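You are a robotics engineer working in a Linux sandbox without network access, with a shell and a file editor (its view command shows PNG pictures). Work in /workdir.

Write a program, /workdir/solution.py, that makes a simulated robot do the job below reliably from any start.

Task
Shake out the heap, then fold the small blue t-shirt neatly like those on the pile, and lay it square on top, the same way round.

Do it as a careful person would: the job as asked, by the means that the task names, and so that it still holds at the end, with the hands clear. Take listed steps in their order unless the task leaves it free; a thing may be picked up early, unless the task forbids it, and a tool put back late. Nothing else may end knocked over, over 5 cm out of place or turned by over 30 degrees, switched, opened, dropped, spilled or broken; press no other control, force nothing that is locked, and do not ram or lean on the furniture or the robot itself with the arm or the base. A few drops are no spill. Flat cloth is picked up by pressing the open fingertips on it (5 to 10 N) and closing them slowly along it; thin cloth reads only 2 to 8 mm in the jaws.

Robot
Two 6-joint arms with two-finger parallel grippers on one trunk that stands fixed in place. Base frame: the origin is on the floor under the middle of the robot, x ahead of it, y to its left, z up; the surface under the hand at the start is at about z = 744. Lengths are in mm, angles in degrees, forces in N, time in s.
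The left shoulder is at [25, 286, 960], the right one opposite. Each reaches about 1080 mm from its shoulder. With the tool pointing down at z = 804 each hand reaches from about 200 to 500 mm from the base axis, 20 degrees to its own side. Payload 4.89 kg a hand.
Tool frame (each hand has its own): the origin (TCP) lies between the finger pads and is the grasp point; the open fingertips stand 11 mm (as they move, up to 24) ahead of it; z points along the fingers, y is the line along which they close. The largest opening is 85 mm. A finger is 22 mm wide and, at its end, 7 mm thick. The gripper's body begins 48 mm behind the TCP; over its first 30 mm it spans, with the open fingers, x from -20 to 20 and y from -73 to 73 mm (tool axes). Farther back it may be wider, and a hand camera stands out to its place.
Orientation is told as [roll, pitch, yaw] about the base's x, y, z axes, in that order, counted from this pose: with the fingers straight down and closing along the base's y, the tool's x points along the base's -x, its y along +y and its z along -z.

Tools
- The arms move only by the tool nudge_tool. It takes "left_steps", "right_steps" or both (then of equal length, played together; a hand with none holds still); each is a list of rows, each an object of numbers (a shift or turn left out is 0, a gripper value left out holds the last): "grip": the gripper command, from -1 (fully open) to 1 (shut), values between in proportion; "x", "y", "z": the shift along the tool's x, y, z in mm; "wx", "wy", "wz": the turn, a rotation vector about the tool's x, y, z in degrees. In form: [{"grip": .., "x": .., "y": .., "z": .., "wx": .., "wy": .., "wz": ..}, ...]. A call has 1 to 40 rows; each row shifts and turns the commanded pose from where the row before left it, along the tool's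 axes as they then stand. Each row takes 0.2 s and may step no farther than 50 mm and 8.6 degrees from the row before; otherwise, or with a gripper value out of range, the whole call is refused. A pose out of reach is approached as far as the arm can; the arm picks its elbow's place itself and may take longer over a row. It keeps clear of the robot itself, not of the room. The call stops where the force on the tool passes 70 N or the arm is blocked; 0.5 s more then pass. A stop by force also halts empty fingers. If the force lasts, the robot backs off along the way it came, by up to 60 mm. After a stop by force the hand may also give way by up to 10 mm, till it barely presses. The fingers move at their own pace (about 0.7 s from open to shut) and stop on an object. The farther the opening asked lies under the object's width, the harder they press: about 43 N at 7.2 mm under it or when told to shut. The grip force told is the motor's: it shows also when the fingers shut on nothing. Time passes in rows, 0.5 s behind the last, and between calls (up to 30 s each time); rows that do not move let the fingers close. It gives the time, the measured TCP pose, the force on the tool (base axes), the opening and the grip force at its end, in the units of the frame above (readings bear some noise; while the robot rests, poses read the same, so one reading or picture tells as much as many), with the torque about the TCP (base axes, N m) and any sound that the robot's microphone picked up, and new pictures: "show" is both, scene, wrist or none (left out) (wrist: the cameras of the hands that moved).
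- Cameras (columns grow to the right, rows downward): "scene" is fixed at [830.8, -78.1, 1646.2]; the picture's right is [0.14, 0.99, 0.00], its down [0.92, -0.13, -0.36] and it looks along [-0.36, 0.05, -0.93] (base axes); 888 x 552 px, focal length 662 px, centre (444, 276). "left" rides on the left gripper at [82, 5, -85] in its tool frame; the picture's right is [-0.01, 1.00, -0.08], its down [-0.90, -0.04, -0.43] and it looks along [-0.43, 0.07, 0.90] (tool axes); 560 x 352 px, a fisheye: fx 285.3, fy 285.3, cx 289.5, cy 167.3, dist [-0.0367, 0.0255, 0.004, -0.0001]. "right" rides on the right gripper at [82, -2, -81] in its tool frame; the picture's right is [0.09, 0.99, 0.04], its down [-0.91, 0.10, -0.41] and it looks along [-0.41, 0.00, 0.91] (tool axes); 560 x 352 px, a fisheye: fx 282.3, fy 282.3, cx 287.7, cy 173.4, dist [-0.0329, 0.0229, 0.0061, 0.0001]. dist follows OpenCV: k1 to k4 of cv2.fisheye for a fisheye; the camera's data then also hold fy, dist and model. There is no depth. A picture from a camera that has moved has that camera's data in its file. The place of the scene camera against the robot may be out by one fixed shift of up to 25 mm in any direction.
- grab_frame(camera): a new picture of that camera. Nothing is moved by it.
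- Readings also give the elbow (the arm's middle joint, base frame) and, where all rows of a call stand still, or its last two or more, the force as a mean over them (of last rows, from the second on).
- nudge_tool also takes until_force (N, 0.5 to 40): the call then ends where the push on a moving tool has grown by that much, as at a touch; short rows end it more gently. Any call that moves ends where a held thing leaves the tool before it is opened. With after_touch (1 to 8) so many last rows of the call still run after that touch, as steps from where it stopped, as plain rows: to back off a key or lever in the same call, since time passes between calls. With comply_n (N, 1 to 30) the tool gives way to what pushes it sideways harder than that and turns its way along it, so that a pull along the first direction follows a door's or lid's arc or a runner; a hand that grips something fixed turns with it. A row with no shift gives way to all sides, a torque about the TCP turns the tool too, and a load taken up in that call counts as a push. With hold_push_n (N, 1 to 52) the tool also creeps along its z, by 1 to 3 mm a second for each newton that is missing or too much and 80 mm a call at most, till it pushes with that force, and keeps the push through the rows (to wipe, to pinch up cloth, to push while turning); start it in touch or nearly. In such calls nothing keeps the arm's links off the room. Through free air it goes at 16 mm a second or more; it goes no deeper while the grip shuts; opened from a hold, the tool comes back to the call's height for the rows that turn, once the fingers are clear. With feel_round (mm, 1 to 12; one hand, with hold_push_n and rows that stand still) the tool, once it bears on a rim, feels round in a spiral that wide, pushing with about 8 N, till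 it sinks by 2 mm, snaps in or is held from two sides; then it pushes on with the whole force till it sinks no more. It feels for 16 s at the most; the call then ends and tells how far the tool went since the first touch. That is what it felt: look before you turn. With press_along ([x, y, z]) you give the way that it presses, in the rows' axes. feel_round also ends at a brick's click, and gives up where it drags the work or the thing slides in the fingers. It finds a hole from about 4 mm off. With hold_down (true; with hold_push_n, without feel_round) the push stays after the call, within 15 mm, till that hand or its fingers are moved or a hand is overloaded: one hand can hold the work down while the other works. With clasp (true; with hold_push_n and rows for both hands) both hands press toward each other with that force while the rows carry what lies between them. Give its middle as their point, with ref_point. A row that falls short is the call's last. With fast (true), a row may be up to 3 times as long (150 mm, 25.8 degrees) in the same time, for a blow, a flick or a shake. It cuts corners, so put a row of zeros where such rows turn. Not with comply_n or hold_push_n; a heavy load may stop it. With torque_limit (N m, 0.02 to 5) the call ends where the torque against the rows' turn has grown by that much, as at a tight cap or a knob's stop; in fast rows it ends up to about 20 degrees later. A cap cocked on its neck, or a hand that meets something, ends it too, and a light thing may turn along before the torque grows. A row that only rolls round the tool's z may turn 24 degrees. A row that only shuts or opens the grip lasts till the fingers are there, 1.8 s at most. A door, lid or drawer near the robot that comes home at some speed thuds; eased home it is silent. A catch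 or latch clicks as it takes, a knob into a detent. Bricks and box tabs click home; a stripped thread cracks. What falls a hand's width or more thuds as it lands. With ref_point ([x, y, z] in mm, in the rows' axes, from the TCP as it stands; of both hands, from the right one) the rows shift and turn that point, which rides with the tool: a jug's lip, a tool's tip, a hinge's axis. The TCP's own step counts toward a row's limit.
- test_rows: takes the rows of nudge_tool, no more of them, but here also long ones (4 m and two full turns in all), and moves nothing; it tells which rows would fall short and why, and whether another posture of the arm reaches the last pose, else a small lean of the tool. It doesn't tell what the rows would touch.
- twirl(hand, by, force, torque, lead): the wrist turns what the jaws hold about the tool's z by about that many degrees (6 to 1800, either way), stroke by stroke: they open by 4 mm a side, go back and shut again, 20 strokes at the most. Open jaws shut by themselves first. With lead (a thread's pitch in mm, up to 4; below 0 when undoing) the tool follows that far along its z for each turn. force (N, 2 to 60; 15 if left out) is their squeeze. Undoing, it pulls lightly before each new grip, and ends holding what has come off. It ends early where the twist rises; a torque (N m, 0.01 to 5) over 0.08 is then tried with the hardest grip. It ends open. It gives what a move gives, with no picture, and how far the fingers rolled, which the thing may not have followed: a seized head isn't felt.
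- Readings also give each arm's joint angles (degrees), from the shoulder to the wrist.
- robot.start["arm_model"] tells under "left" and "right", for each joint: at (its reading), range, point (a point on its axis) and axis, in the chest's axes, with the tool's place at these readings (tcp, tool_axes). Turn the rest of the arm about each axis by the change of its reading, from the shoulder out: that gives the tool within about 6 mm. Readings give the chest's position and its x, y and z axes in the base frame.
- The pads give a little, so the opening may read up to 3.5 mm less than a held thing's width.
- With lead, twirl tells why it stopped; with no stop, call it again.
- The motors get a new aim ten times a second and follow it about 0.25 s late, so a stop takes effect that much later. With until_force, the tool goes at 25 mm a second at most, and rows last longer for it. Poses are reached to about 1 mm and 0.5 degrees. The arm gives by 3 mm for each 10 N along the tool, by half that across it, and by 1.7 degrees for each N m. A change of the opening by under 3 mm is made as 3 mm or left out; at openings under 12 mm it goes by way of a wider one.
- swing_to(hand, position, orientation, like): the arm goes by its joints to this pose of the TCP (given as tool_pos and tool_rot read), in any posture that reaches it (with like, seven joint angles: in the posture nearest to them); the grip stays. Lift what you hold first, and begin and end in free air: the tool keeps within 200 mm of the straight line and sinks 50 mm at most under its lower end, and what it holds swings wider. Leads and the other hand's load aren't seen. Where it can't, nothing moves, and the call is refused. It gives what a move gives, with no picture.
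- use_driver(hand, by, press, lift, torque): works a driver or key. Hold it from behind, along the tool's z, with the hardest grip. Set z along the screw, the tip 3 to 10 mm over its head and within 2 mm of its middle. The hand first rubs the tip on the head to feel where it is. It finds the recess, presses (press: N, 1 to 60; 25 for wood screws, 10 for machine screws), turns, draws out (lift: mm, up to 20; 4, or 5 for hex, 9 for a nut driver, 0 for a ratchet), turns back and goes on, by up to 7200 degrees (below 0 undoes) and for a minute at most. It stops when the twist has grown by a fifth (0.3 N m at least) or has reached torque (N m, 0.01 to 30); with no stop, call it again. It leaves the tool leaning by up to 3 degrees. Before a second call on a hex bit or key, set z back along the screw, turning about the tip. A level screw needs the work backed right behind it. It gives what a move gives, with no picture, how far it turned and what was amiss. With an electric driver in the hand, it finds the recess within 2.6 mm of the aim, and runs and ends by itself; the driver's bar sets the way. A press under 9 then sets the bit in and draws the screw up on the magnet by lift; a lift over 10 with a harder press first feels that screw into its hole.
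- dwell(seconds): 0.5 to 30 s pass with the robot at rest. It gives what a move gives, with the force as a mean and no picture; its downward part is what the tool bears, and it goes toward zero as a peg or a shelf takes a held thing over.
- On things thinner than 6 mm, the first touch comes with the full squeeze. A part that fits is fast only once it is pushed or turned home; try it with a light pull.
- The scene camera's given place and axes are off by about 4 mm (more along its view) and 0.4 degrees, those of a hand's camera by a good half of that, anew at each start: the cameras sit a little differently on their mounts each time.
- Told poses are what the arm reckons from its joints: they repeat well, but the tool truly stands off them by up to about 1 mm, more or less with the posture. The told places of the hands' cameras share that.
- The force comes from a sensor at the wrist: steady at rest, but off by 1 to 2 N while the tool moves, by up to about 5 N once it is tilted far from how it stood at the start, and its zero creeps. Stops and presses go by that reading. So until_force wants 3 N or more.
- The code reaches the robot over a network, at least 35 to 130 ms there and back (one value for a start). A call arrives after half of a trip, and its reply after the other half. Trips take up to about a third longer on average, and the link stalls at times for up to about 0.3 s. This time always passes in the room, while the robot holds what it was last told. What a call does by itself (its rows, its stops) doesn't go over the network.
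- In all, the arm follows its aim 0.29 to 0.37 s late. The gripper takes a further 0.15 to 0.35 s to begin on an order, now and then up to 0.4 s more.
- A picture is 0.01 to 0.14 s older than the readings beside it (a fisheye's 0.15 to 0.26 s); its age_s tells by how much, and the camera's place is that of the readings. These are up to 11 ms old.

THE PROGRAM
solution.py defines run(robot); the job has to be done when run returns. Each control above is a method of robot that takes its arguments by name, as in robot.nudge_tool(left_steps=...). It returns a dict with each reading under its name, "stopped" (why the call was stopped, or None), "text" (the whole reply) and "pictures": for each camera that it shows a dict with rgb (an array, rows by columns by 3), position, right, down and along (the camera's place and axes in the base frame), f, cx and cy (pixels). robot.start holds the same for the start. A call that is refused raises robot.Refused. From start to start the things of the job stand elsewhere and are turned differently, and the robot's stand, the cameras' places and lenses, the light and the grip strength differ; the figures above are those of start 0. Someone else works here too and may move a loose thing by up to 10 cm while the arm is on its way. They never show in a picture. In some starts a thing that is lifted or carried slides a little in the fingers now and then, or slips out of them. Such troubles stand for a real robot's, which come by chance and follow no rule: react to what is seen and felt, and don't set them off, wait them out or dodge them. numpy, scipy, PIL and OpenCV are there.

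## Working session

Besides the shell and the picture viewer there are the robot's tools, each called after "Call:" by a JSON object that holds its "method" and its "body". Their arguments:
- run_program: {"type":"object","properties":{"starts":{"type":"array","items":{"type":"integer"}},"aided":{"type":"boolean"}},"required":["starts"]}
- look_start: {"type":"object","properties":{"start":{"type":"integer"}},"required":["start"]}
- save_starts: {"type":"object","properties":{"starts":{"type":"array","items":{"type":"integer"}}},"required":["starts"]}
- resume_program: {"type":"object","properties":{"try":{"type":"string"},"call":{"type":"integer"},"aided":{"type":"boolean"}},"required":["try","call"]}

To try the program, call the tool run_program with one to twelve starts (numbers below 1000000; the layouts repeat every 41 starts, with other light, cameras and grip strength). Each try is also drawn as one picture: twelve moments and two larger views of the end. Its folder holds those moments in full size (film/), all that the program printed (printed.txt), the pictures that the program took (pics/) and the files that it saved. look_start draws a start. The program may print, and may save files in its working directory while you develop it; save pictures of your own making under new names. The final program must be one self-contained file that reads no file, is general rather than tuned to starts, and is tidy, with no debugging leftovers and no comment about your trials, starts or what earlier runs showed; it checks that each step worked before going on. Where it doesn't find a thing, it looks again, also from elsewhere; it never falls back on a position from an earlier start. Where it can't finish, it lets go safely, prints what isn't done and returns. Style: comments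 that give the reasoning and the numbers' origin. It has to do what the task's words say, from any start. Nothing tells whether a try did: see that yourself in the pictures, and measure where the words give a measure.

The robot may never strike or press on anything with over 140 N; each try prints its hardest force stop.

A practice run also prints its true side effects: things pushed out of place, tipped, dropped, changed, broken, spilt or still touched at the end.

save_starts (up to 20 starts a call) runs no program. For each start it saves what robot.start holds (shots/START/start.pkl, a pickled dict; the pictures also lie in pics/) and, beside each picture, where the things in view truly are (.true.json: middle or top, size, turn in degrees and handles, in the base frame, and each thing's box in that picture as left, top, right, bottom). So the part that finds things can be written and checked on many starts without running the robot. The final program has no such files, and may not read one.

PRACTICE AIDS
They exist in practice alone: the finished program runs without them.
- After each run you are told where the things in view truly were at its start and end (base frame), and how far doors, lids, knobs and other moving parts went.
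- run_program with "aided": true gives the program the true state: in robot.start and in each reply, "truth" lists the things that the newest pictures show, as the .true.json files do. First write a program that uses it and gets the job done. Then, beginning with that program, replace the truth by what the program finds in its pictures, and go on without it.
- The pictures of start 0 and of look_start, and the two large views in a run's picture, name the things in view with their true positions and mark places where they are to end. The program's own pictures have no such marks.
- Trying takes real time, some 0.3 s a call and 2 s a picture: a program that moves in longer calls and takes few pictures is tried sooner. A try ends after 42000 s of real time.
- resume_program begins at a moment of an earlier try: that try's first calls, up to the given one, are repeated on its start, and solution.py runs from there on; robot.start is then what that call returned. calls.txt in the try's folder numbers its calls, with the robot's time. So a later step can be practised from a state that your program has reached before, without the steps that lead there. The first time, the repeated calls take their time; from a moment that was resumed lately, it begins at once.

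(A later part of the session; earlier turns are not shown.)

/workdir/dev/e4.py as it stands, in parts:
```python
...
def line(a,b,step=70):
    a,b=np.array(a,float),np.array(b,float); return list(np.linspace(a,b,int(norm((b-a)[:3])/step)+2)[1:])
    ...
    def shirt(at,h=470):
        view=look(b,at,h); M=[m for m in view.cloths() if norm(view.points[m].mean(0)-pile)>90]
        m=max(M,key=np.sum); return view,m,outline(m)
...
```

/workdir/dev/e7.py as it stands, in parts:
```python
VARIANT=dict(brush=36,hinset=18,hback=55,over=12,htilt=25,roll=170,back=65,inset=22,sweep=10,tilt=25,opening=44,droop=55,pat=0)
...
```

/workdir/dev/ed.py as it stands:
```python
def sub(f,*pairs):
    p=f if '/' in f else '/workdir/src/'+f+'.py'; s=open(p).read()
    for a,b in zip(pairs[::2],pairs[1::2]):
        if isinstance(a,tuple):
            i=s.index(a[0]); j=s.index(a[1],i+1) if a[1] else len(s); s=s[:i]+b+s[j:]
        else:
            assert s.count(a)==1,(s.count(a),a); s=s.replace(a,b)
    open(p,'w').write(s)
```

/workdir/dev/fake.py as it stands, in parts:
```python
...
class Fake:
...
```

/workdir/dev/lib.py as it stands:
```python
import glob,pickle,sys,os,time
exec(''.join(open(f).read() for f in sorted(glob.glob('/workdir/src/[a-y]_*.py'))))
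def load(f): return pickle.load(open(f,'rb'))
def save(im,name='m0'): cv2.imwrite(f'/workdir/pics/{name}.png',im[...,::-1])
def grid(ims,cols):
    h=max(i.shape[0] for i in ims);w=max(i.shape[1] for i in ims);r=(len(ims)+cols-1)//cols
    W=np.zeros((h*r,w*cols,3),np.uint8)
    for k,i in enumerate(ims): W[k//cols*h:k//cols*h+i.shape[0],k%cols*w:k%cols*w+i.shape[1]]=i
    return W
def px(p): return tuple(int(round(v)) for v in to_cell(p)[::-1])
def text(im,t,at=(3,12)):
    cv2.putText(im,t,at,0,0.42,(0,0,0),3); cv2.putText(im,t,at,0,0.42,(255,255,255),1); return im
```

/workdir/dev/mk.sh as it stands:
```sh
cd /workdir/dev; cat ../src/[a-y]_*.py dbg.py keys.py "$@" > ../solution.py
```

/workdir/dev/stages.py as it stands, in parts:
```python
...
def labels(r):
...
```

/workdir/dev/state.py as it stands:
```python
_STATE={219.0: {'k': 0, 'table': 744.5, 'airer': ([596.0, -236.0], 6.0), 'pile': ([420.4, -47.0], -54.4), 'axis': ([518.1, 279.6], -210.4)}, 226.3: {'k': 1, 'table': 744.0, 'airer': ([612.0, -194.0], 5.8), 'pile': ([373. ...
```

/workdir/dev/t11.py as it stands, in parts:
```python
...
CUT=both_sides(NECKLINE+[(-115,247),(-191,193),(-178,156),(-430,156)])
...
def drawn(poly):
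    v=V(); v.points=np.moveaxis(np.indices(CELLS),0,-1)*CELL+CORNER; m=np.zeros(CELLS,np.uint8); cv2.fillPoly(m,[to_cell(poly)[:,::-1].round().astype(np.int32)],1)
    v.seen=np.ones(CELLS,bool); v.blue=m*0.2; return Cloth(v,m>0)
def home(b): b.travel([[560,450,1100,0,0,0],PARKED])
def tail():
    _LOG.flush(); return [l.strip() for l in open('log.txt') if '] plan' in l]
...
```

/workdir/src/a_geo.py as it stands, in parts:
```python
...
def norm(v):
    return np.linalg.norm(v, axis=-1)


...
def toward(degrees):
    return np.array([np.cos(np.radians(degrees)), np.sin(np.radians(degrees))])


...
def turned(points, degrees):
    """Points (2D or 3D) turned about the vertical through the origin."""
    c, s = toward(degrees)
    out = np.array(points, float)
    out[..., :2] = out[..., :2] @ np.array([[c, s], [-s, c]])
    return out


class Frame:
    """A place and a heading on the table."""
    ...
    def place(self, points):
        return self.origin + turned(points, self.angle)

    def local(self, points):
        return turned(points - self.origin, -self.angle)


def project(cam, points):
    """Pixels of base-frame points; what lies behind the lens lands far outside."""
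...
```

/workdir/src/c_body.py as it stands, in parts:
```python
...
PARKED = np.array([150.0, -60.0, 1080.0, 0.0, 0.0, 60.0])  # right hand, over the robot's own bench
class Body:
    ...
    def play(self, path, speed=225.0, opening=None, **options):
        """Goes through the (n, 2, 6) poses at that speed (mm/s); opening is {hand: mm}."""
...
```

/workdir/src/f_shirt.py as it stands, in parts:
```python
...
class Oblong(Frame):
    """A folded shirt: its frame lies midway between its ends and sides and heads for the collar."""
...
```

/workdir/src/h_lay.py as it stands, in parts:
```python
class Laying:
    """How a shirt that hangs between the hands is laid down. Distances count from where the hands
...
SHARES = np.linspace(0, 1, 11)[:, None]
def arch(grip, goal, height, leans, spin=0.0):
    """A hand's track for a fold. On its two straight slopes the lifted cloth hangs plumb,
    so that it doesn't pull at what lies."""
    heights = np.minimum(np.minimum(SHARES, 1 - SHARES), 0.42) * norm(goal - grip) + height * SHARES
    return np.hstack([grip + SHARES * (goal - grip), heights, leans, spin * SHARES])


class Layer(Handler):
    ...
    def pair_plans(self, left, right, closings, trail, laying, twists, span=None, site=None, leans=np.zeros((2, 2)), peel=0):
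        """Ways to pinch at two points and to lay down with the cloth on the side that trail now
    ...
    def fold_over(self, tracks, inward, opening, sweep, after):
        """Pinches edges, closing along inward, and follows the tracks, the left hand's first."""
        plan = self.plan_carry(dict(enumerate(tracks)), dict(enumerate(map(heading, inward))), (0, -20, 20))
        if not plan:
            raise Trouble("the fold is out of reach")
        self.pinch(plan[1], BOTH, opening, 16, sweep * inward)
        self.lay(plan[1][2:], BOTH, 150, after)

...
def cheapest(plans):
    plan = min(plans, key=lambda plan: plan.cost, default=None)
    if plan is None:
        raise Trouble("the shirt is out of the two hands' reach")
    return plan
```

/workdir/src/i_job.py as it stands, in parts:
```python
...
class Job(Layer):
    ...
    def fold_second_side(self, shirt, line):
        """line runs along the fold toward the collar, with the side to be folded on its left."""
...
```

View /workdir/start0/pics/000_scene.png

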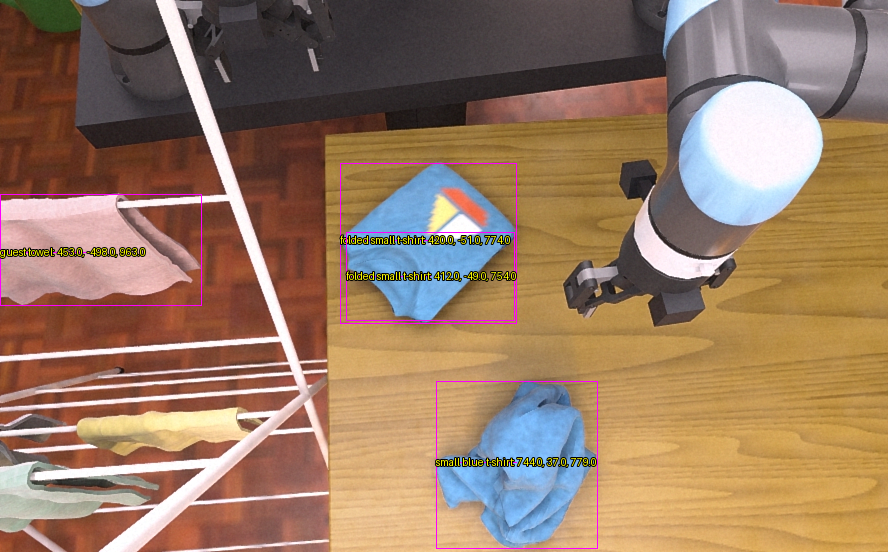

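View /workdir/pics/m0.png

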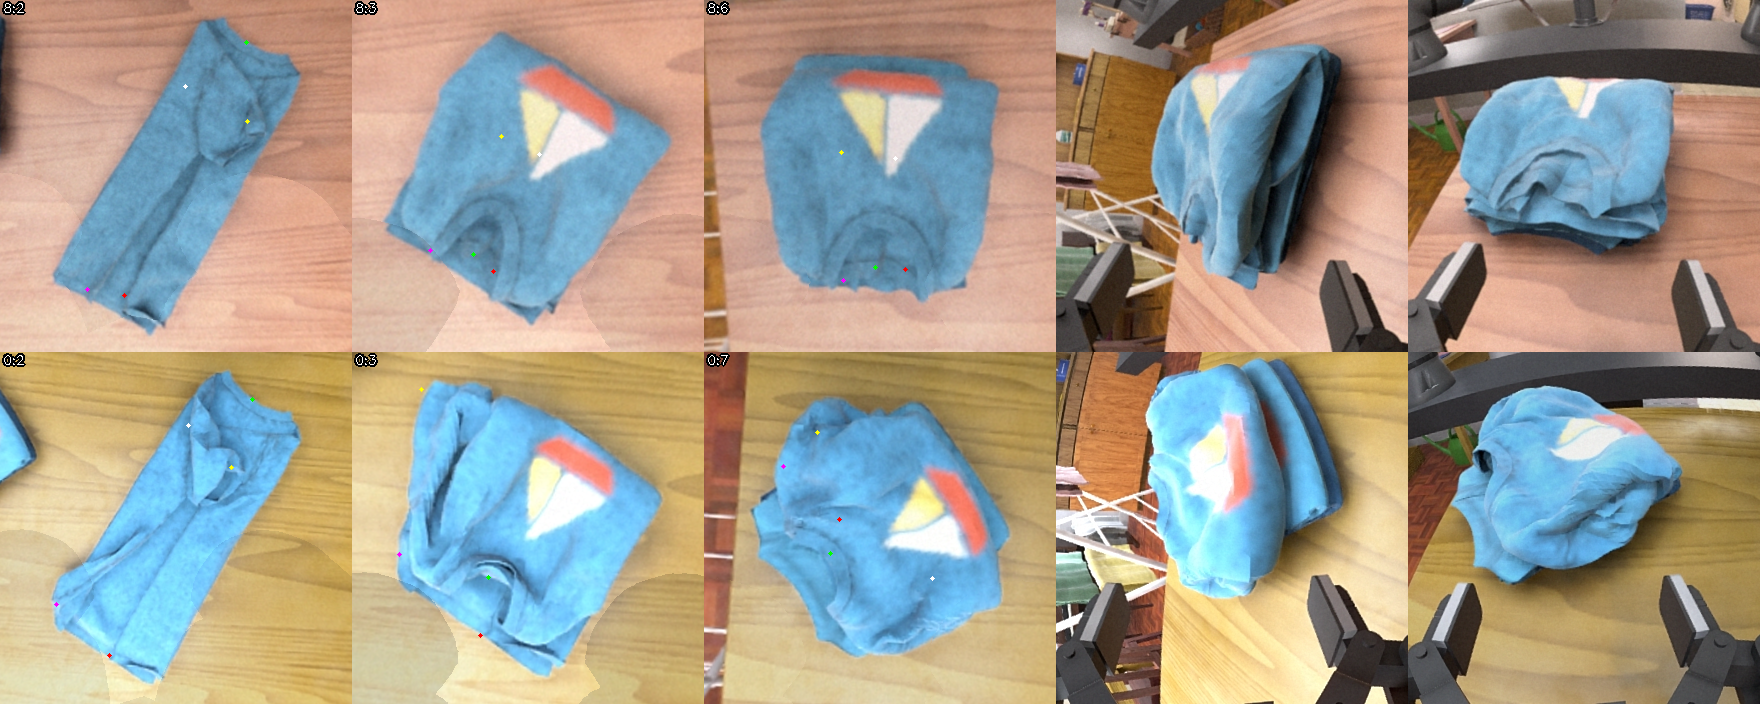

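```bash
cd /workdir; sed -n '/def fold_second_side/,/^# ---- development/p' runs/008_start0/solution.py | head -60; cd dev; for k in 0 1 2 3 4 5 7 8 10; do python3 -c "
from stages import *
L=labels('008_start$k'); print(*['$k:%d'%n for n in L if 'half' in L[n]],end=' ')"; done > /tmp/a.txt; cat /tmp/a.txt; python3 close.py 008 5 230 $(cat /tmp/a.txt)
```

```text
    def fold_second_side(self, shirt, line):
        """line runs along the fold toward the collar, with the side to be folded on its left."""
        rim, points = line.local(shirt.rim), line.local(shirt.points)
        corner = rim[(rim @ [-1, 1]).argmax()]
        sleeve = points[points[:, 1] > rim[:, 1].max() - 85]
        grips = np.array([corner + [13, -10], sleeve.mean(0)])
        self.fold_over(line.place(grips), line.place(grips * [1, -1] + [0, 4]), (0, -30, 30))

    def fold_in_half(self, strip):
        aside = strip.width / 2 - 18
        grips = np.array([[strip.length / 2 - 32, -aside], [strip.length / 2 - 32, aside]])
        self.expected = strip.place([-strip.length / 4, 0])
        self.fold_over(strip.place(grips), strip.place(grips * [-1, 1] - [VARIANT["over"], 0]), (0, -20, 20), 40)

    def carry_plan(self, packet):
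        """Pinched through all layers at two corners, the packet can't fall open."""
        v, top = VARIANT, 41
        if v["mode"] == "A":
            inward = np.array([toward(packet.angle + 180 + v["way"]), toward(packet.angle + 180 - v["way"])])
            grips = np.array([[packet.length / 2 - 42, side * (packet.width / 2 - 20)] for side in (1, -1)])
            hang, trail = packet.length - 42, 180
        else:
            inward = np.array([toward(packet.angle + 90)] * 2)
            grips = np.array([[packet.length / 2 - 42, v["inset"] - packet.width / 2], [22 - packet.length / 2, v["inset"] - packet.width / 2]])
            hang, trail = packet.width - v["inset"], 90
        course = [(hang + 15, top + hang + 35), (hang + 12, top + hang + 5), (0, top + 14)]
        if v["mode"] == "B":
            course = [(hang + 30, 110), (80, 110), (0, top + 14)]
        site = Frame(self.pile.place(grips.mean(0)), self.pile.angle + trail)
        plan = cheapest(self.pair_plans(*packet.place(grips), [heading(i) for i in inward], toward(packet.angle + trail),
                                        Laying(course, lean=0), (0,), site=site, leans=v["tilt"] * inward, peel=0 if v["mode"] == "B" else 80))
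        return plan, v["sweep"] * inward


# ---- development logging
0:9 1:9 2:10 3:10 4:10 5:14 7:12 8:8 10:9 
```

View /workdir/pics/m0.png

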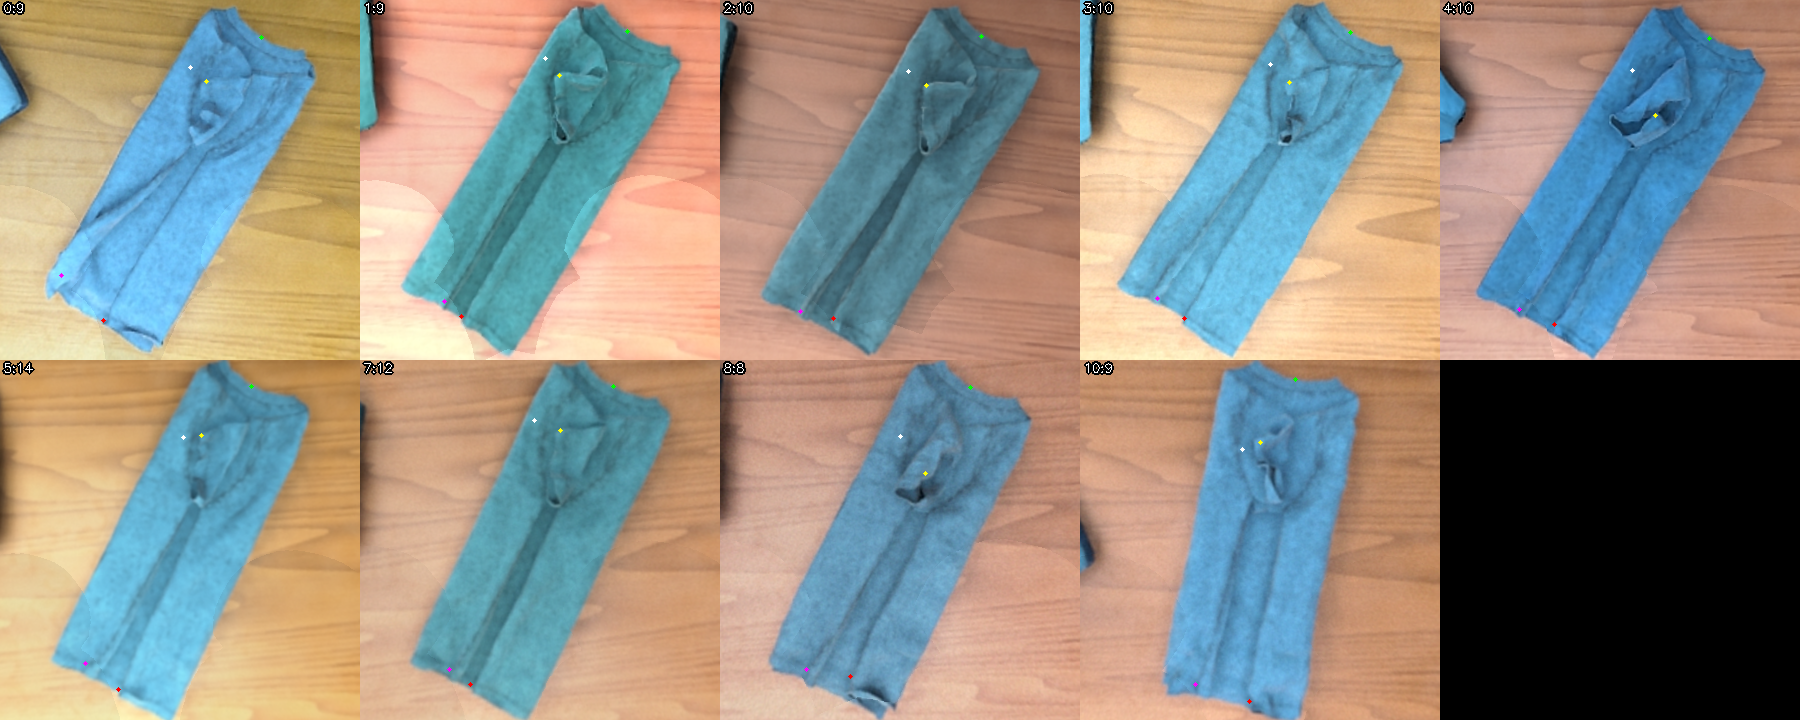

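```bash
cd /workdir/dev; cp -r ../src /workdir/dev/src_ctx3; cat > /tmp/p.py <<'EOF'
from ed import sub
sub('i_job',('    def fold_second_side',None),'''    def fold_second_side(self, shirt, line):
        """line runs along the fold toward the collar, with the side to be folded on its left."""
        v = VARIANT
        rim, points = line.local(shirt.rim), line.local(shirt.points)
        corner, tip = rim[(rim @ [-1, 1]).argmax()], rim[rim[:, 1].argmax()]
        grips, inward, spins = np.array([corner + [13, -12], tip + [0, -20]]), np.array([[0, -1.0], [0, -1]]), [0, 0]
        if v["cuff"]:
            sleeve = points[points[:, 1] > rim[:, 1].max() - 85]
            inward[1], spins[1] = toward(-56), -68  # the sleeve slopes by 34 degrees
            grips[1] = sleeve.mean(0) + (((sleeve - sleeve.mean(0)) @ inward[1]).min() + 14) * inward[1]
        inward, over, tracks = turned(inward, line.angle), toward(line.angle - 90), []
        for grip, goal, spin in zip(line.place(grips), line.place(grips * [1, -1] + [0, 4]), spins):
            tracks.append(arch(grip, goal, 16, -v["slean"] * SHARES ** 2 * over, spin))
        self.fold_over(tracks, inward, 32, 0, 1)

    def fold_in_half(self, strip, rim):
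        """Lays the hem onto the shoulders."""
        v = VARIANT
        self.expected, ahead, tracks = strip.place([strip.length / 4, 0]), toward(strip.angle), []
        rim = strip.local(rim)
        for aside in (17 - strip.width / 2, strip.width / 2 - 17):
            lane = rim[abs(rim[:, 1] - aside) < 8, 0]
            hem, shoulder = np.median(lane[lane < -180]), lane.max()
            grip, goal = strip.place([[hem + v["hinset"], aside], [shoulder - v["hinset"] - v["short"], aside]])
            tracks.append(arch(grip, goal, 20, (v["htilt"] * (1 - SHARES) - 25 * SHARES ** 2) * ahead))
        self.fold_over(tracks, np.array([ahead] * 2), 36, v["hsweep"], 1)

    def carry_plan(self, packet):
        """Pinched through hem and shoulders, the packet can't fall open. It is stood on its fold
        and tipped over onto the pile."""
        v, top = VARIANT, 41
        inward = -np.array([toward(packet.angle)] * 2)
        grips = np.array([[packet.length / 2 - v["back"], side * (packet.width / 2 - v["inset"])] for side in (-1, 1)])
        hang = packet.length - v["back"]
        arc = [((hang - v["land"]) * (1 - toward(a)[0]), top + 12 + (hang - 20) * toward(a)[1]) for a in np.linspace(90, 0, 6)]
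        site = Frame(self.pile.place(grips.mean(0)), self.pile.angle + 180)
        plan = cheapest(self.pair_plans(*packet.place(grips), [packet.angle] * 2, toward(packet.angle),
                                        Laying([(arc[0][0], top + hang + 30), *arc], lean=v["lean"]), (0, -20, 20), site=site, leans=v["tilt"] * inward, peel=-0.7 * hang))
        return plan, v["sweep"] * inward

''')
EOF
python3 /tmp/p.py 2>&1 || PYTHONPATH=. python3 /tmp/p.py
cat > t17.py <<'EOF'
"""dry planning of the last three steps on the resumable states"""
import sys; A=sys.argv[1:]; sys.argv=sys.argv[:1]; exec(open('t11.py').read())
for c,S in _STATE.items():
    if str(S['k']) not in A: continue
    b=Job(fake.Fake(S['k'],None),S['table']); b.play([[[560,450,1100,0,0,0],PARKED]]); b.planner.airer=Frame(*S['airer']); b.pile=Frame(*S['pile']); b.pile.length,b.pile.width=218,176
    f=Frame(*S['axis']); n=len(tail()); print('---',S['k'],f.origin.round(),round(f.angle),b.pile.origin.round(),b.pile.angle)
    P=np.array(CUT)+[228,0]; P[:,1]=np.maximum(P[:,1],-84)
    def half(): s=drawn(f.place([[222,83],[-218,83],[-218,-83],[222,-83]])); b.fold_in_half(Oblong(s.rim,f.angle),s.rim)
    for act in (lambda:b.fold_second_side(drawn(f.place(P)),Frame(f.place([0,86]),f.angle)),half,lambda:b.carry_plan(Oblong(drawn(f.place([[222,85],[8,85],[8,-85],[222,-85]])).rim,f.angle))):
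        try: act(); home(b)
        except Trouble as e: print('TROUBLE',e)
    print('\n'.join(t.split('plan ',1)[1] for t in tail()[n:]).replace('.0',''))
EOF
sed -i '1,2d' e7.py; sed -i '1i VARIANT=dict(cuff=0,slean=30,hinset=18,short=12,htilt=8,hsweep=6,back=38,inset=17,sweep=10,tilt=22,lean=25,opening=44,land=10)\nPER={0:dict(cuff=1)}' e7.py
sh mk.sh state.py e7.py; export OMP_NUM_THREADS=1; (python3 t17.py 0 1 2 3 4 > /tmp/o1.txt 2>&1 & python3 t17.py 5 7 8 10 > /tmp/o2.txt 2>&1; wait); cat /tmp/o1.txt /tmp/o2.txt
```

```text
Traceback (most recent call last):
  File "/tmp/p.py", line 1, in <module>
    from ed import sub
ModuleNotFoundError: No module named 'ed'
--- 0 [518. 280.] -210 [420. -47.] -54.4
TROUBLE the fold is out of reach
TROUBLE the shirt is out of the two hands' reach
1.5s None
2.1s (508, [[[724, 235, 744, -15, -29, -100], [657, 121, 744, -8, -22, 80]], [[385, 434, 764, -6, -6, -90], [318, 320, 764, -3, 9, 84]]])
1.5s None
--- 1 [524. 297.] -211 [374.   2.] 1.9
TROUBLE the fold is out of reach
TROUBLE the fold is out of reach
TROUBLE the shirt is out of the two hands' reach
1.4s None
1.8s None
1.6s None
--- 2 [526. 258.] -211 [414. -52.] -12.4
TROUBLE the fold is out of reach
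TROUBLE the shirt is out of the two hands' reach
1.8s (118, [[[614, 39, 733, 2, -1, -31], [313, 124, 733, 1, -1, 129]], [[670, 133, 749, -12, -22, -31], [455, 359, 749, 10, -14, 129]]])
1.8s None
1.6s None
--- 3 [519. 253.] -212 [379. -42.] -4.1
TROUBLE the fold is out of reach
TROUBLE the fold is out of reach
TROUBLE the shirt is out of the two hands' reach
1.7s None
1.8s None
1.6s None
--- 4 [546. 333.] -212 [429.  21.] 32.0
TROUBLE the fold is out of reach
TROUBLE the shirt is out of the two hands' reach
1.2s (91, [[[628, 113, 743, 0, -0, -32], [331, 200, 743, 3, -2, 148]], [[687, 206, 759, -13, -22, -32], [477, 434, 759, 7, 5, 148]]])
1.8s None
1.6s None
--- 5 [527. 319.] -206 [445.  -2.] -0.5
TROUBLE the fold is out of reach
TROUBLE the shirt is out of the two hands' reach
1.5s None
2.5s (228, [[[735, 289, 744, -19, -20, -116], [677, 171, 744, -10, -3, 64]], [[383, 463, 764, -1, -2, -120], [324, 345, 764, -2, 20, 66]]])
1.6s None
--- 7 [530. 356.] -206 [453.  38.] -6.3
TROUBLE the shirt is out of the two hands' reach
0.9s (90, [[[636, 143, 742, -0, 0, -26], [330, 201, 742, 1, -0, -26]], [[686, 246, 758, -10, -21, -26], [451, 451, 758, 6, 7, -26]]])
2.4s (158, [[[739, 327, 742, -15, -12, -116], [681, 209, 742, -6, 6, 64]], [[387, 499, 762, 3, -7, -122], [328, 381, 762, -12, 16, 66]]])
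1.6s None
--- 8 [531. 380.] -206 [417.  68.] -2.1
TROUBLE the fold is out of reach
TROUBLE the shirt is out of the two hands' reach
0.6s (106, [[[635, 167, 738, -0, 0, -26], [330, 227, 738, -1, 0, -26]], [[685, 268, 754, -14, -27, -26], [453, 475, 754, 4, 14, -26]]])
1.9s None
1.4s None
--- 10 [524. 340.] -192 [537.  -0.] -57.8
TROUBLE the fold is out of reach
TROUBLE the shirt is out of the two hands' reach
0.9s None
2.3s (213, [[[733, 366, 742, -11, -14, -101], [708, 236, 742, -4, 5, 79]], [[350, 443, 762, -5, -13, -101], [323, 313, 762, -6, 8, 74]]])
1.4s None
```

```bash
cd /workdir/dev; export OMP_NUM_THREADS=1; W=1 python3 t17.py 1 8 2>&1 | cut -c1-300
```

```text
--- 1 [524. 297.] -211 [374.   2.] 1.9
   try n 13 cost 755 short 19 [('apart_Lupper', 7, 19), ('apart_Lfore', 7, 15)] [[[614, 79, 744, 0, 0, -31], [311, 162, 744, 1, -1, -31]], [[669, 171, 760, -13, -21, -31], [453, 398, 760, 9, -5, -31]]]
   try n 13 cost 764 short 19 [('apart_Lupper', 7, 19), ('apart_Lfore', 7, 15)] [[[614, 79, 744, 1, -1, 149], [311, 162, 744, 1, -1, -31]], [[669, 171, 760, -13, -21, 149], [453, 398, 760, 9, -5, -31]]]
   try n 13 cost 805 short 21 [('apart_Lfore', 7, 21), ('apart_Lupper', 7, 13), ('apart_Lw2', 8, 2)] [[[614, 79, 744, 0, 0, -31], [311, 162, 744, 1, 0, 149]], [[669, 171, 760, -13, -21, -31], [453, 398, 760, 7, -5, 149]]]
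   try n 13 cost 807 short 21 [('apart_Lfore', 7, 21), ('apart_Lupper', 7, 13), ('apart_Lw2', 8, 2)] [[[614, 79, 744, 0, 0, 149], [311, 162, 744, 1, 0, 149]], [[669, 171, 760, -13, -21, 149], [453, 398, 760, 7, -5, 149]]]
   try n 13 cost 811 short 21 [('apart_Lfore', 7, 21), ('apart_Lupper', 7, 13), ('apart_Lw2', 8, 2)] [[[614, 79, 744, 0, 0, -31], [311, 162, 744, 1, 0, 169]], [[669, 171, 760, -13, -21, -31], [453, 398, 760, 7, -5, 169]]]
TROUBLE the fold is out of reach
   try n 13 cost 562 short 10 [('Rairer_elbow', 0, 10), ('Rfar', 1, 5), ('Lover_cam', 1, 4), ('apart_Lw2', 3, 4)] [[[730, 250, 744, -14, -28, -101], [661, 138, 744, -8, -21, 79]], [[393, 452, 764, -5, -13, -91], [326, 339, 764, -7, 6, 86]]]
   try n 13 cost 644 short 10 [('apart_Lcam', 11, 7), ('Rairer_elbow', 1, 6), ('Lover_cam', 1, 4)] [[[730, 250, 744, -19, -39, 79], [661, 138, 744, -6, -22, 79]], [[393, 452, 764, -3, -2, 99], [326, 339, 764, -2, 16, 81]]]
   try n 13 cost 637 short 10 [('Lover_cam', 1, 10), ('Rairer_elbow', 1, 8), ('Rfar', 1, 8), ('apart_Lw2', 1, 5)] [[[730, 250, 744, -22, -26, -121], [661, 138, 744, -10, -20, 79]], [[393, 452, 764, -8, -19, -117], [326, 339, 764, -9, 3, 88]]]
   try n 13 cost 539 short 11 [('apart_Lcam', 1, 7), ('Lover_cam', 1, 7), ('Rairer_elbow', 1, 6)] [[[730, 250, 744, -32, -31, 59], [661, 138, 744, -6, -22, 79]], [[393, 452, 764, -25, -26, 65], [326, 339, 764, -7, -3, 83]]]
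   try n 13 cost 638 short 10 [('Lover_cam', 1, 9), ('apart_Lknuck', 1, 7), ('Rairer_elbow', 1, 7), ('apart_Lcam', 1, 5)] [[[730, 250, 744, -32, -32, 59], [661, 138, 744, -6, -22, -101]], [[393, 452, 764, -23, -6, 73], [326, 339, 764, -3, 7, -91]]]
TROUBLE the fold is out of reach
   try n 20 cost 734 short 20 [('apart_Lcam', 1, 6), ('apart_Lupper', 1, 5), ('apart_Lshoulder', 1, 5), ('Lover_cam', 1, 2)] [[[401, 450, 744, -16, -41, 39], [331, 333, 744, -11, -21, 39]], [[441, 72, 797, 5, -12, 69], [446, -64, 797, 2, 11, 70]]]
   try n 20 cost 966 short 18 [('apart_Lshoulder', 1, 13), ('Rover_cam', 1, 10), ('Rover_w1', 1, 2)] [[[401, 450, 744, 9, -26, 59], [331, 333, 744, 19, 42, -101]], [[441, 72, 797, -16, -14, 94], [446, -64, 797, 8, 7, -67]]]
   try n 20 cost 1219 short 18 [('apart_Lshoulder', 1, 18), ('Rover_cam', 1, 9), ('Lroll', 1, 3)] [[[401, 450, 744, 8, -24, -121], [331, 333, 744, 20, 41, -101]], [[441, 72, 797, -16, 4, -84], [446, -64, 797, 4, 13, -64]]]
   try n 20 cost 944 short 20 [('apart_Lshoulder', 1, 12), ('Rover_cam', 1, 11), ('Rover_w1', 1, 2)] [[[401, 450, 744, 7, -22, 39], [331, 333, 744, 18, 43, -101]], [[441, 72, 797, -20, -11, 76], [446, -64, 797, 14, 10, -65]]]
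   try n 20 cost 1263 short 25 [('apart_Lshoulder', 1, 12), ('Lroll', 1, 7), ('apart_Lcam', 1, 4), ('apart_Lw2', 1, 4)] [[[401, 450, 744, 2, -33, -121], [331, 333, 744, -15, -19, 39]], [[441, 72, 797, 9, -1, -91], [446, -64, 797, 2, 12, 69]]]
TROUBLE the shirt is out of the two hands' reach
1.4s None
1.7s None
1.5s None
--- 8 [531. 380.] -206 [417.  68.] -2.1
   try n 13 cost 101 short 0 [] [[[635, 167, 738, 0, 0, -26], [330, 227, 738, -1, 0, -26]], [[685, 268, 754, -14, -27, -26], [453, 475, 754, 4, 14, -26]]]
   try n 13 cost 101 short 0 [] [[[635, 167, 738, 0, 0, -26], [330, 227, 738, -1, 0, 154]], [[685, 268, 754, -14, -27, -26], [453, 475, 754, 4, 14, 154]]]
   try n 13 cost 324 short 11 [('Rairer_fore', 1, 5), ('Rfar', 1, 5)] [[[740, 350, 738, -16, -14, -116], [681, 232, 738, -2, -4, 84]], [[389, 524, 758, -5, -27, -114], [330, 406, 758, -15, -4, 87]]]
   try n 13 cost 322 short 11 [('Rairer_fore', 1, 5), ('Rfar', 1, 4)] [[[740, 350, 738, -10, -15, -96], [681, 232, 738, -2, -4, 84]], [[389, 524, 758, -10, -24, -95], [330, 406, 758, -13, -5, 86]]]
   try n 13 cost 410 short 11 [('Rairer_fore', 1, 5), ('Rfar', 1, 4)] [[[740, 350, 738, -22, -26, 64], [681, 232, 738, -2, -4, 84]], [[389, 524, 758, -21, -32, 67], [330, 406, 758, -13, -2, 87]]]
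   try n 13 cost 347 short 11 [('Rairer_fore', 1, 5), ('Rfar', 1, 5)] [[[740, 350, 738, -22, -10, -136], [681, 232, 738, -2, -4, 84]], [[389, 524, 758, -16, -20, -125], [330, 406, 758, -11, -2, 86]]]
   try n 13 cost 780 short 13 [('Rairer_fore', 1, 8), ('Rfar', 1, 4), ('apart_Lshoulder', 12, 3)] [[[740, 350, 738, -18, -17, -116], [681, 232, 738, -2, -3, 64]], [[389, 524, 758, 23, -30, -93], [330, 406, 758, -14, 33, 76]]]
TROUBLE the fold is out of reach
   try n 20 cost 1483 short 26 [('apart_Lshoulder', 1, 16), ('Rover_cam', 1, 12), ('Rover_w1', 1, 3)] [[[395, 523, 738, 21, -28, -96], [335, 401, 738, 11, 46, -96]], [[489, 134, 790, -9, -2, -72], [484, -2, 790, 3, 13, -70]]]
   try n 20 cost 1586 short 27 [('apart_Lshoulder', 1, 17), ('Rover_cam', 1, 13), ('Rover_w1', 1, 5)] [[[395, 523, 738, 16, -24, 64], [335, 401, 738, 10, 46, -96]], [[489, 134, 790, -18, -9, 91], [484, -2, 790, 6, 14, -70]]]
   try n 20 cost 1714 short 29 [('apart_Lshoulder', 1, 17), ('Rover_cam', 1, 13), ('Lroll', 1, 8), ('Rover_w1', 1, 4)] [[[395, 523, 738, 13, -20, -116], [335, 401, 738, 9, 46, -96]], [[489, 134, 790, -17, 2, -89], [484, -2, 790, 4, 12, -69]]]
   try n 20 cost 1646 short 30 [('apart_Lshoulder', 1, 17), ('Rover_cam', 1, 13), ('Rover_w1', 1, 4)] [[[395, 523, 738, 12, -19, 44], [335, 401, 738, 9, 46, -96]], [[489, 134, 790, -20, -9, 71], [484, -2, 790, 13, 17, -68]]]
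   try n 20 cost 1866 short 35 [('Rfar', 1, 13), ('apart_Lshoulder', 1, 11), ('apart_Lupper', 1, 6)] [[[395, 523, 738, -9, -29, 44], [335, 401, 738, -10, -10, 44]], [[489, 134, 790, 2, -12, 65], [484, -2, 790, 1, 12, 67]]]
TROUBLE the shirt is out of the two hands' reach
0.6s (106, [[[635, 167, 738, -0, 0, -26], [330, 227, 738, -1, 0, -26]], [[685, 268, 754, -14, -27, -26], [453, 475, 754, 4, 14, -26]]])
1.8s None
1.4s None
```

```bash
cd /workdir/dev; for k in 0 1 2 3 4 5 7 8 10; do python3 -c "
from stages import *
L=labels('008_start$k'); print(*['$k:%d'%n for n in L if 'carry' in L[n]][:1],end=' ')"; done > /tmp/a.txt; cat /tmp/a.txt; python3 close.py 008 5 160 $(cat /tmp/a.txt) 1:2; for k in 0 1 2 3 4 5 7 8 10; do grep -B12 -m1 "packet" ../runs/008_start$k/log.txt | grep truth | sed 's/.*top_z/top_z/'; grep -o "table [0-9.]*" ../runs/008_start$k/log.txt; done | paste - -
```

```text
0:11 1:11 2:12 3:12 4:12 5:16 7:14 8:10 10:11 top_z': 785.0}	table 744.5000365540811
top_z': 780.0}	table 744.0003289860617
top_z': 783.0}	table 732.900146216213
top_z': 793.0}	table 745.9000731081065
top_z': 792.0}	table 743.1003289860618
top_z': 798.0}	table 744.5002924315353
top_z': 801.0}	table 742.5000365540811
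top_z': 781.0}	table 737.5004752002704
top_z': 783.0}	table 742.500146216213
```

View /workdir/pics/m0.png

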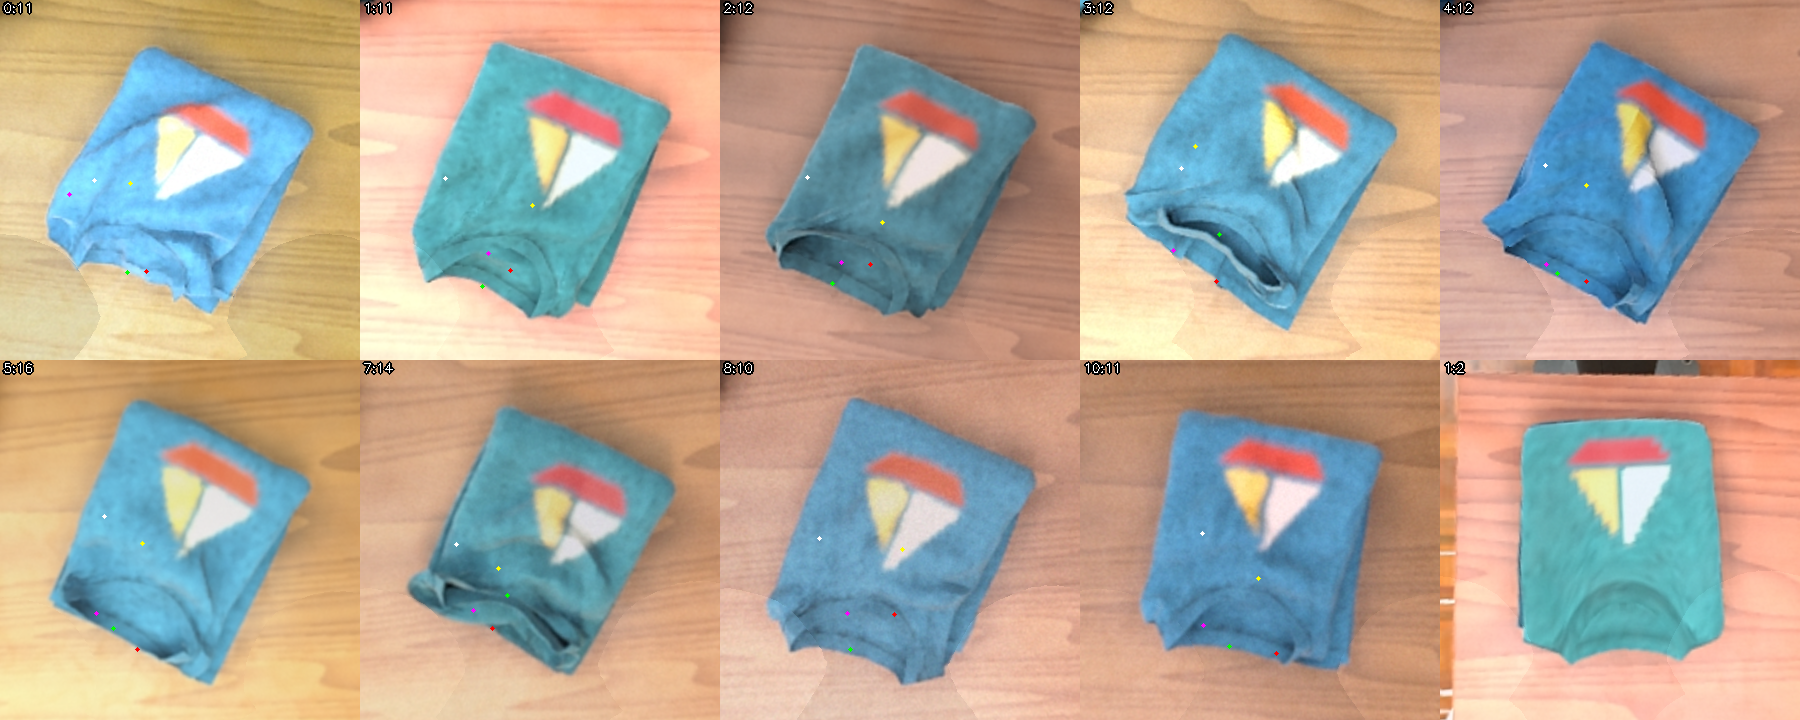

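```bash
cd /workdir; grep -E "OB|TR " runs/010_start0/log.txt | cut -c1-230; grep -A14 "ACT carry" runs/009_start8/log.txt | grep clk | cut -c1-250; for k in 1 3 8; do grep -A12 "'half'\]" runs/008_start$k/log.txt | grep clk | sed -n '4,8p' | cut -c1-240; done
```

```text
[1051s] OB strip origin [518.9 284.5] angle -212.6 length 438.8 width 172.7 taper -29.9 bulge 16.7
[1051s] TR strip top 48 own [[-211, -17, 16], [-190, 85, 2], [107, -20, 30], [124, 64, 8]] neck,c [[204, 7, 2], [11, 4, 8]] box [[-213, -91, 6], [207, -63, 10], [222, 60, 6], [-215, 76, 2]]
[1179s] OB packet origin [619.3 207.8] angle -16.7 length 233.7 width 203.2 taper -97.5 bulge 15.6
[1179s] TR packet top 44 own [[100, -2, 16], [50, -94, 2], [-99, -118, 0], [-52, 39, 8]] neck,c [[47, -11, 8], [-17, 7, 14]] box [[122, 68, 4], [-69, 118, 10], [-114, -115, 8], [77, -94, 2]]
[1237s] OB patted origin [619.8 208.3] angle -16.7 length 233.7 width 204.7 taper -102.6 bulge 15.7
[1237s] TR patted top 42 own [[99, -3, 16], [50, -95, 2], [-102, -120, 0], [-51, 38, 8]] neck,c [[46, -11, 6], [-18, 7, 12]] box [[122, 67, 4], [-71, 117, 6], [-116, -115, 8], [76, -94, 2]]
[1313s] TR pinched top 40 own [[66, -3, 16], [16, -88, 4], [-135, -118, 0], [-82, 41, 8]] neck,c [[13, -9, 8], [-50, 9, 12]] box [[90, 66, 4], [-100, 121, 8], [-149, -114, 10], [42, -92, 2]]
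[1435s] TR over top 184 own [[22, -29, 42], [12, -91, 132], [-18, -126, 72], [-17, 62, 66]] neck,c [[17, -12, 106], [-29, -8, 106]] box [[38, 90, 138], [-50, 98, 142], [-98, -68, 74], [-12, -125, 82]]
[1504s] OB result origin [420.3 -47.5] angle -57.9 length 206.3 width 216.2 taper -30.5 bulge 21.3
[1504s] TR result top 100 own [[22, -29, 40], [36, -98, 38], [-7, -105, 12], [-15, 65, 48]] neck,c [[47, -8, 62], [-14, -5, 58]] box [[70, 89, 50], [-57, 104, 60], [-91, -67, 54], [65, -85, 42]]
[1504s] TR pile [([420.0, -50.0, 774.0], 40.5), ([411.0, -49.0, 754.0], 19.5)]
[925s]   clk 237.0 n=15  L [719.4, 389.1, 801.2, -13.6, -21.1, -32.0] F[0.8, 0.0, -0.8] w44.8 R [624.7, 234.1, 801.6, 19.7, 17.2, 147.7] F[-1.1, 0.5, 0.0] w43.5 
[928s]   clk 238.2 n=2  L [704.0, 363.9, 761.7, -13.5, -21.0, -32.0] F[0.7, 0.3, -0.8] w44.8 R [639.7, 259.3, 762.2, 18.1, 18.2, 148.0] F[-1.9, 0.2, 0.5] w43.5 
[943s]   clk 240.1 n=8 {'until_force': 5} L [704.1, 363.6, 749.5, -13.5, -21.0, -32.0] F[0.7, 0.0, 0.6] w44.8 R [640.1, 259.3, 750.4, 18.1, 18.3, 147.9] F[-1.1, 0.8, 1.8] w43.5 stopped in row 6 (right hand): the force on the tool changed by as muc
[955s]   clk 241.4 n=5 {'until_force': 5} L [704.6, 364.1, 747.3, -13.4, -20.9, -32.0] F[0.2, -0.1, 0.1] w43.5 stopped in row 4 (left hand): the force on the tool changed by as much
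[994s]   clk 244.5 n=8 {'hold_push_n': 8} L [698.1, 353.4, 745.3, -13.6, -21.2, -31.8] F[-0.6, -0.1, 7.6] w7.2 R [647.5, 270.2, 746.5, 18.1, 18.6, 148.0] F[-1.7, 1.2, 4.3] w7.2 
[1089s]   clk 251.2 n=27  L [402.0, 119.9, 913.2, -0.9, -25.2, -2.2] F[0.4, 0.2, -1.0] w6.7 R [400.5, 18.0, 913.4, 8.4, 25.6, 178.1] F[-1.0, 0.7, 0.4] w6.7 
[1154s]   clk 255.2 n=9  L [460.9, 118.6, 793.1, -0.8, -25.2, -1.9] F[0.6, 0.4, -0.1] w6.7 R [456.1, 14.9, 793.0, 6.6, 27.1, 177.6] F[-1.1, 0.3, 0.7] w6.7 
[1175s]   clk 256.8 n=1  L [460.6, 118.5, 793.0, -0.7, -25.1, -1.9] F[0.3, 0.3, -0.7] w25.9 R [456.0, 14.8, 793.0, 6.5, 27.1, 178.0] F[-0.9, 0.5, 0.5] w25.9 
[1803s]   clk 277.6 n=5 {'hold_push_n': 7} L [397.5, 452.1, 748.2, -2.2, -4.2, -121.0] F[0.7, 0.8, 7.3] w4.3 R [326.6, 341.8, 753.4, 5.2, 30.8, -101.0] F[1.9, -0.2, 6.8] w6.8 
[1865s]   clk 282.0 n=18  L [722.4, 255.3, 759.6, -22.7, 10.8, -121.6] F[-0.1, -0.7, 0.8] w4.1 R [654.7, 143.5, 760.0, 18.4, -15.1, -100.2] F[-1.7, 3.6, 5.1] w3.2 
[1910s]   clk 284.5 n=1  L [722.1, 255.1, 758.4, -22.7, 10.8, -121.5] F[0.6, -0.5, -0.3] w25.9 R [655.5, 144.0, 761.7, 18.4, -15.1, -100.2] F[-0.1, 1.9, 3.0] w27.3 
[1928s]   clk 285.8 n=3  L [751.7, 237.3, 819.3, -22.1, 10.7, -121.9] F[0.8, -0.9, 0.0] w25.9 R [684.5, 124.8, 817.8, 24.7, -20.7, -100.1] F[-0.5, 1.6, -0.5] w26.5 
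[1947s]   clk 290.9 n=21  L [629.2, 240.5, 1053.5, -23.8, -0.2, -0.1] F[1.5, 0.2, -0.9] w85.3 R [149.4, -58.7, 1079.9, -0.1, -0.0, 59.9] F[0.3, 0.2, 0.4] w26.5 
[2255s]   clk 318.0 n=5 {'hold_push_n': 7} L [390.3, 409.3, 750.2, -2.3, -4.0, -121.4] F[0.2, 0.0, 7.0] w5.5 R [321.7, 296.3, 752.3, 3.4, 14.4, 78.7] F[1.7, 0.2, 7.2] w2.9 
[2323s]   clk 322.3 n=18  L [716.8, 210.4, 758.1, -30.5, 13.1, -119.3] F[-1.1, 0.6, 3.3] w3.3 R [648.3, 97.3, 759.8, 7.5, -15.1, 78.1] F[-1.2, 1.1, 4.7] w2.4 
[2352s]   clk 324.4 n=1  L [716.7, 209.9, 759.1, -30.5, 13.3, -119.4] F[-0.7, -0.4, 1.1] w26.4 R [648.6, 97.4, 760.5, 7.5, -15.1, 78.1] F[0.1, -0.5, 2.1] w25.5 
[2368s]   clk 325.9 n=3  L [747.1, 192.2, 816.7, -30.3, 13.5, -118.2] F[-0.3, 0.2, -1.2] w26.4 R [677.1, 79.0, 819.3, 10.7, -23.2, 77.7] F[-0.7, -1.3, 0.8] w25.5 
[2376s]   clk 329.9 n=16  L [624.6, 193.7, 1053.0, -24.3, 0.0, 0.4] F[-0.3, 0.2, -0.9] w84.7 R [151.2, -59.4, 1079.2, -0.1, -0.2, 60.2] F[0.2, 0.2, -0.5] w25.5 
[1404s]   clk 215.6 n=4 {'until_force': 5} L [390.7, 526.9, 742.2, -0.3, 8.6, -96.5] F[-0.5, -0.3, 2.5] w40.3 stopped in row 4 (left hand): the force on the tool changed by as much
[1463s]   clk 220.2 n=5 {'hold_push_n': 7} L [390.3, 527.5, 742.9, -0.3, 8.8, -96.4] F[-0.8, -0.3, 5.9] w3.5 R [330.3, 405.7, 748.1, 2.9, 40.9, -96.4] F[0.2, 0.2, 8.0] w3.2 
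[1526s]   clk 224.7 n=18  L [733.8, 356.9, 750.6, -22.4, 15.8, -96.4] F[-1.2, -0.3, 3.7] w4.0 R [673.2, 233.8, 752.9, 15.3, 4.3, -95.6] F[-1.7, 1.5, 3.2] w3.2 
[1552s]   clk 226.3 n=1  L [733.9, 357.2, 750.0, -21.9, 15.7, -96.4] F[-0.2, -0.3, 0.8] w25.6 R [673.9, 232.9, 752.1, 15.4, 4.3, -95.7] F[-0.6, -0.2, 2.7] w26.4 
[1569s]   clk 227.7 n=3  L [765.6, 342.1, 809.5, -20.1, 15.7, -96.7] F[-0.4, 0.2, 0.1] w25.9 R [703.9, 217.5, 811.8, 22.6, -1.6, -97.0] F[-1.3, -0.1, -0.1] w26.4 
```

```bash
cd /workdir/dev; python3 -c "
from lib import *
ims=[]
for f in ['009_start8/d004_hang_pinched','009_start8/d005_hang_over']:
    d=load('../runs/'+f+'.pkl'); c=project(d['scene'],d['aim'][:,:3].mean(0)).astype(int); s=d['scene']['rgb'][max(c[1]-110,0):c[1]+110,c[0]-175:c[0]+175]
    ims+=[d['left']['rgb'],d['right']['rgb'],cv2.resize(s,None,fx=1.6,fy=1.6)]
save(grid(ims,3))
import json
for k in range(20):
    t=json.load(open(glob.glob(f'../shots/{k}/pics/*scene.true.json')[0])); t=t if isinstance(t,list) else t['things']
    h=[x for x in t if x['name'].startswith('small')]; p=[x for x in t if x['name'].startswith('folded')]
    print(k,len(p),p[0]['centre'],h[0]['centre'],round(norm(np.subtract(p[0]['centre'],h[0]['centre'])[:2])),p[0].get('size'),h[0].get('size'))
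"
```

```text
0 2 [420.0, -51.0, 774.0] [744.0, 37.0, 779.0] 336 None None
1 2 [374.0, 0.0, 774.0] [713.0, 82.0, 774.0] 349 None None
2 2 [414.0, -56.0, 763.0] [730.0, -73.0, 761.0] 316 None None
3 2 [381.0, -41.0, 775.0] [768.0, 41.0, 777.0] 396 None None
4 1 [432.0, 24.0, 773.0] [739.0, 133.0, 775.0] 326 None None
5 2 [445.0, -3.0, 774.0] [782.0, 85.0, 775.0] 348 None None
6 2 [410.0, 43.0, 770.0] [748.0, 152.0, 771.0] 355 None None
7 2 [453.0, 37.0, 773.0] [796.0, 142.0, 774.0] 359 None None
8 2 [417.0, 64.0, 767.0] [735.0, 168.0, 773.0] 335 None None
9 2 [488.0, 42.0, 775.0] [780.0, 129.0, 780.0] 305 None None
10 2 [538.0, -1.0, 772.0] [757.0, 111.0, 777.0] 246 None NoneTraceback (most recent call last):
  File "<string>", line 12, in <module>
    print(k,len(p),p[0]['centre'],h[0]['centre'],round(norm(np.subtract(p[0]['centre'],h[0]['centre'])[:2])),p[0].get('size'),h[0].get('size'))
                   ~^^^
IndexError: list index out of range
```

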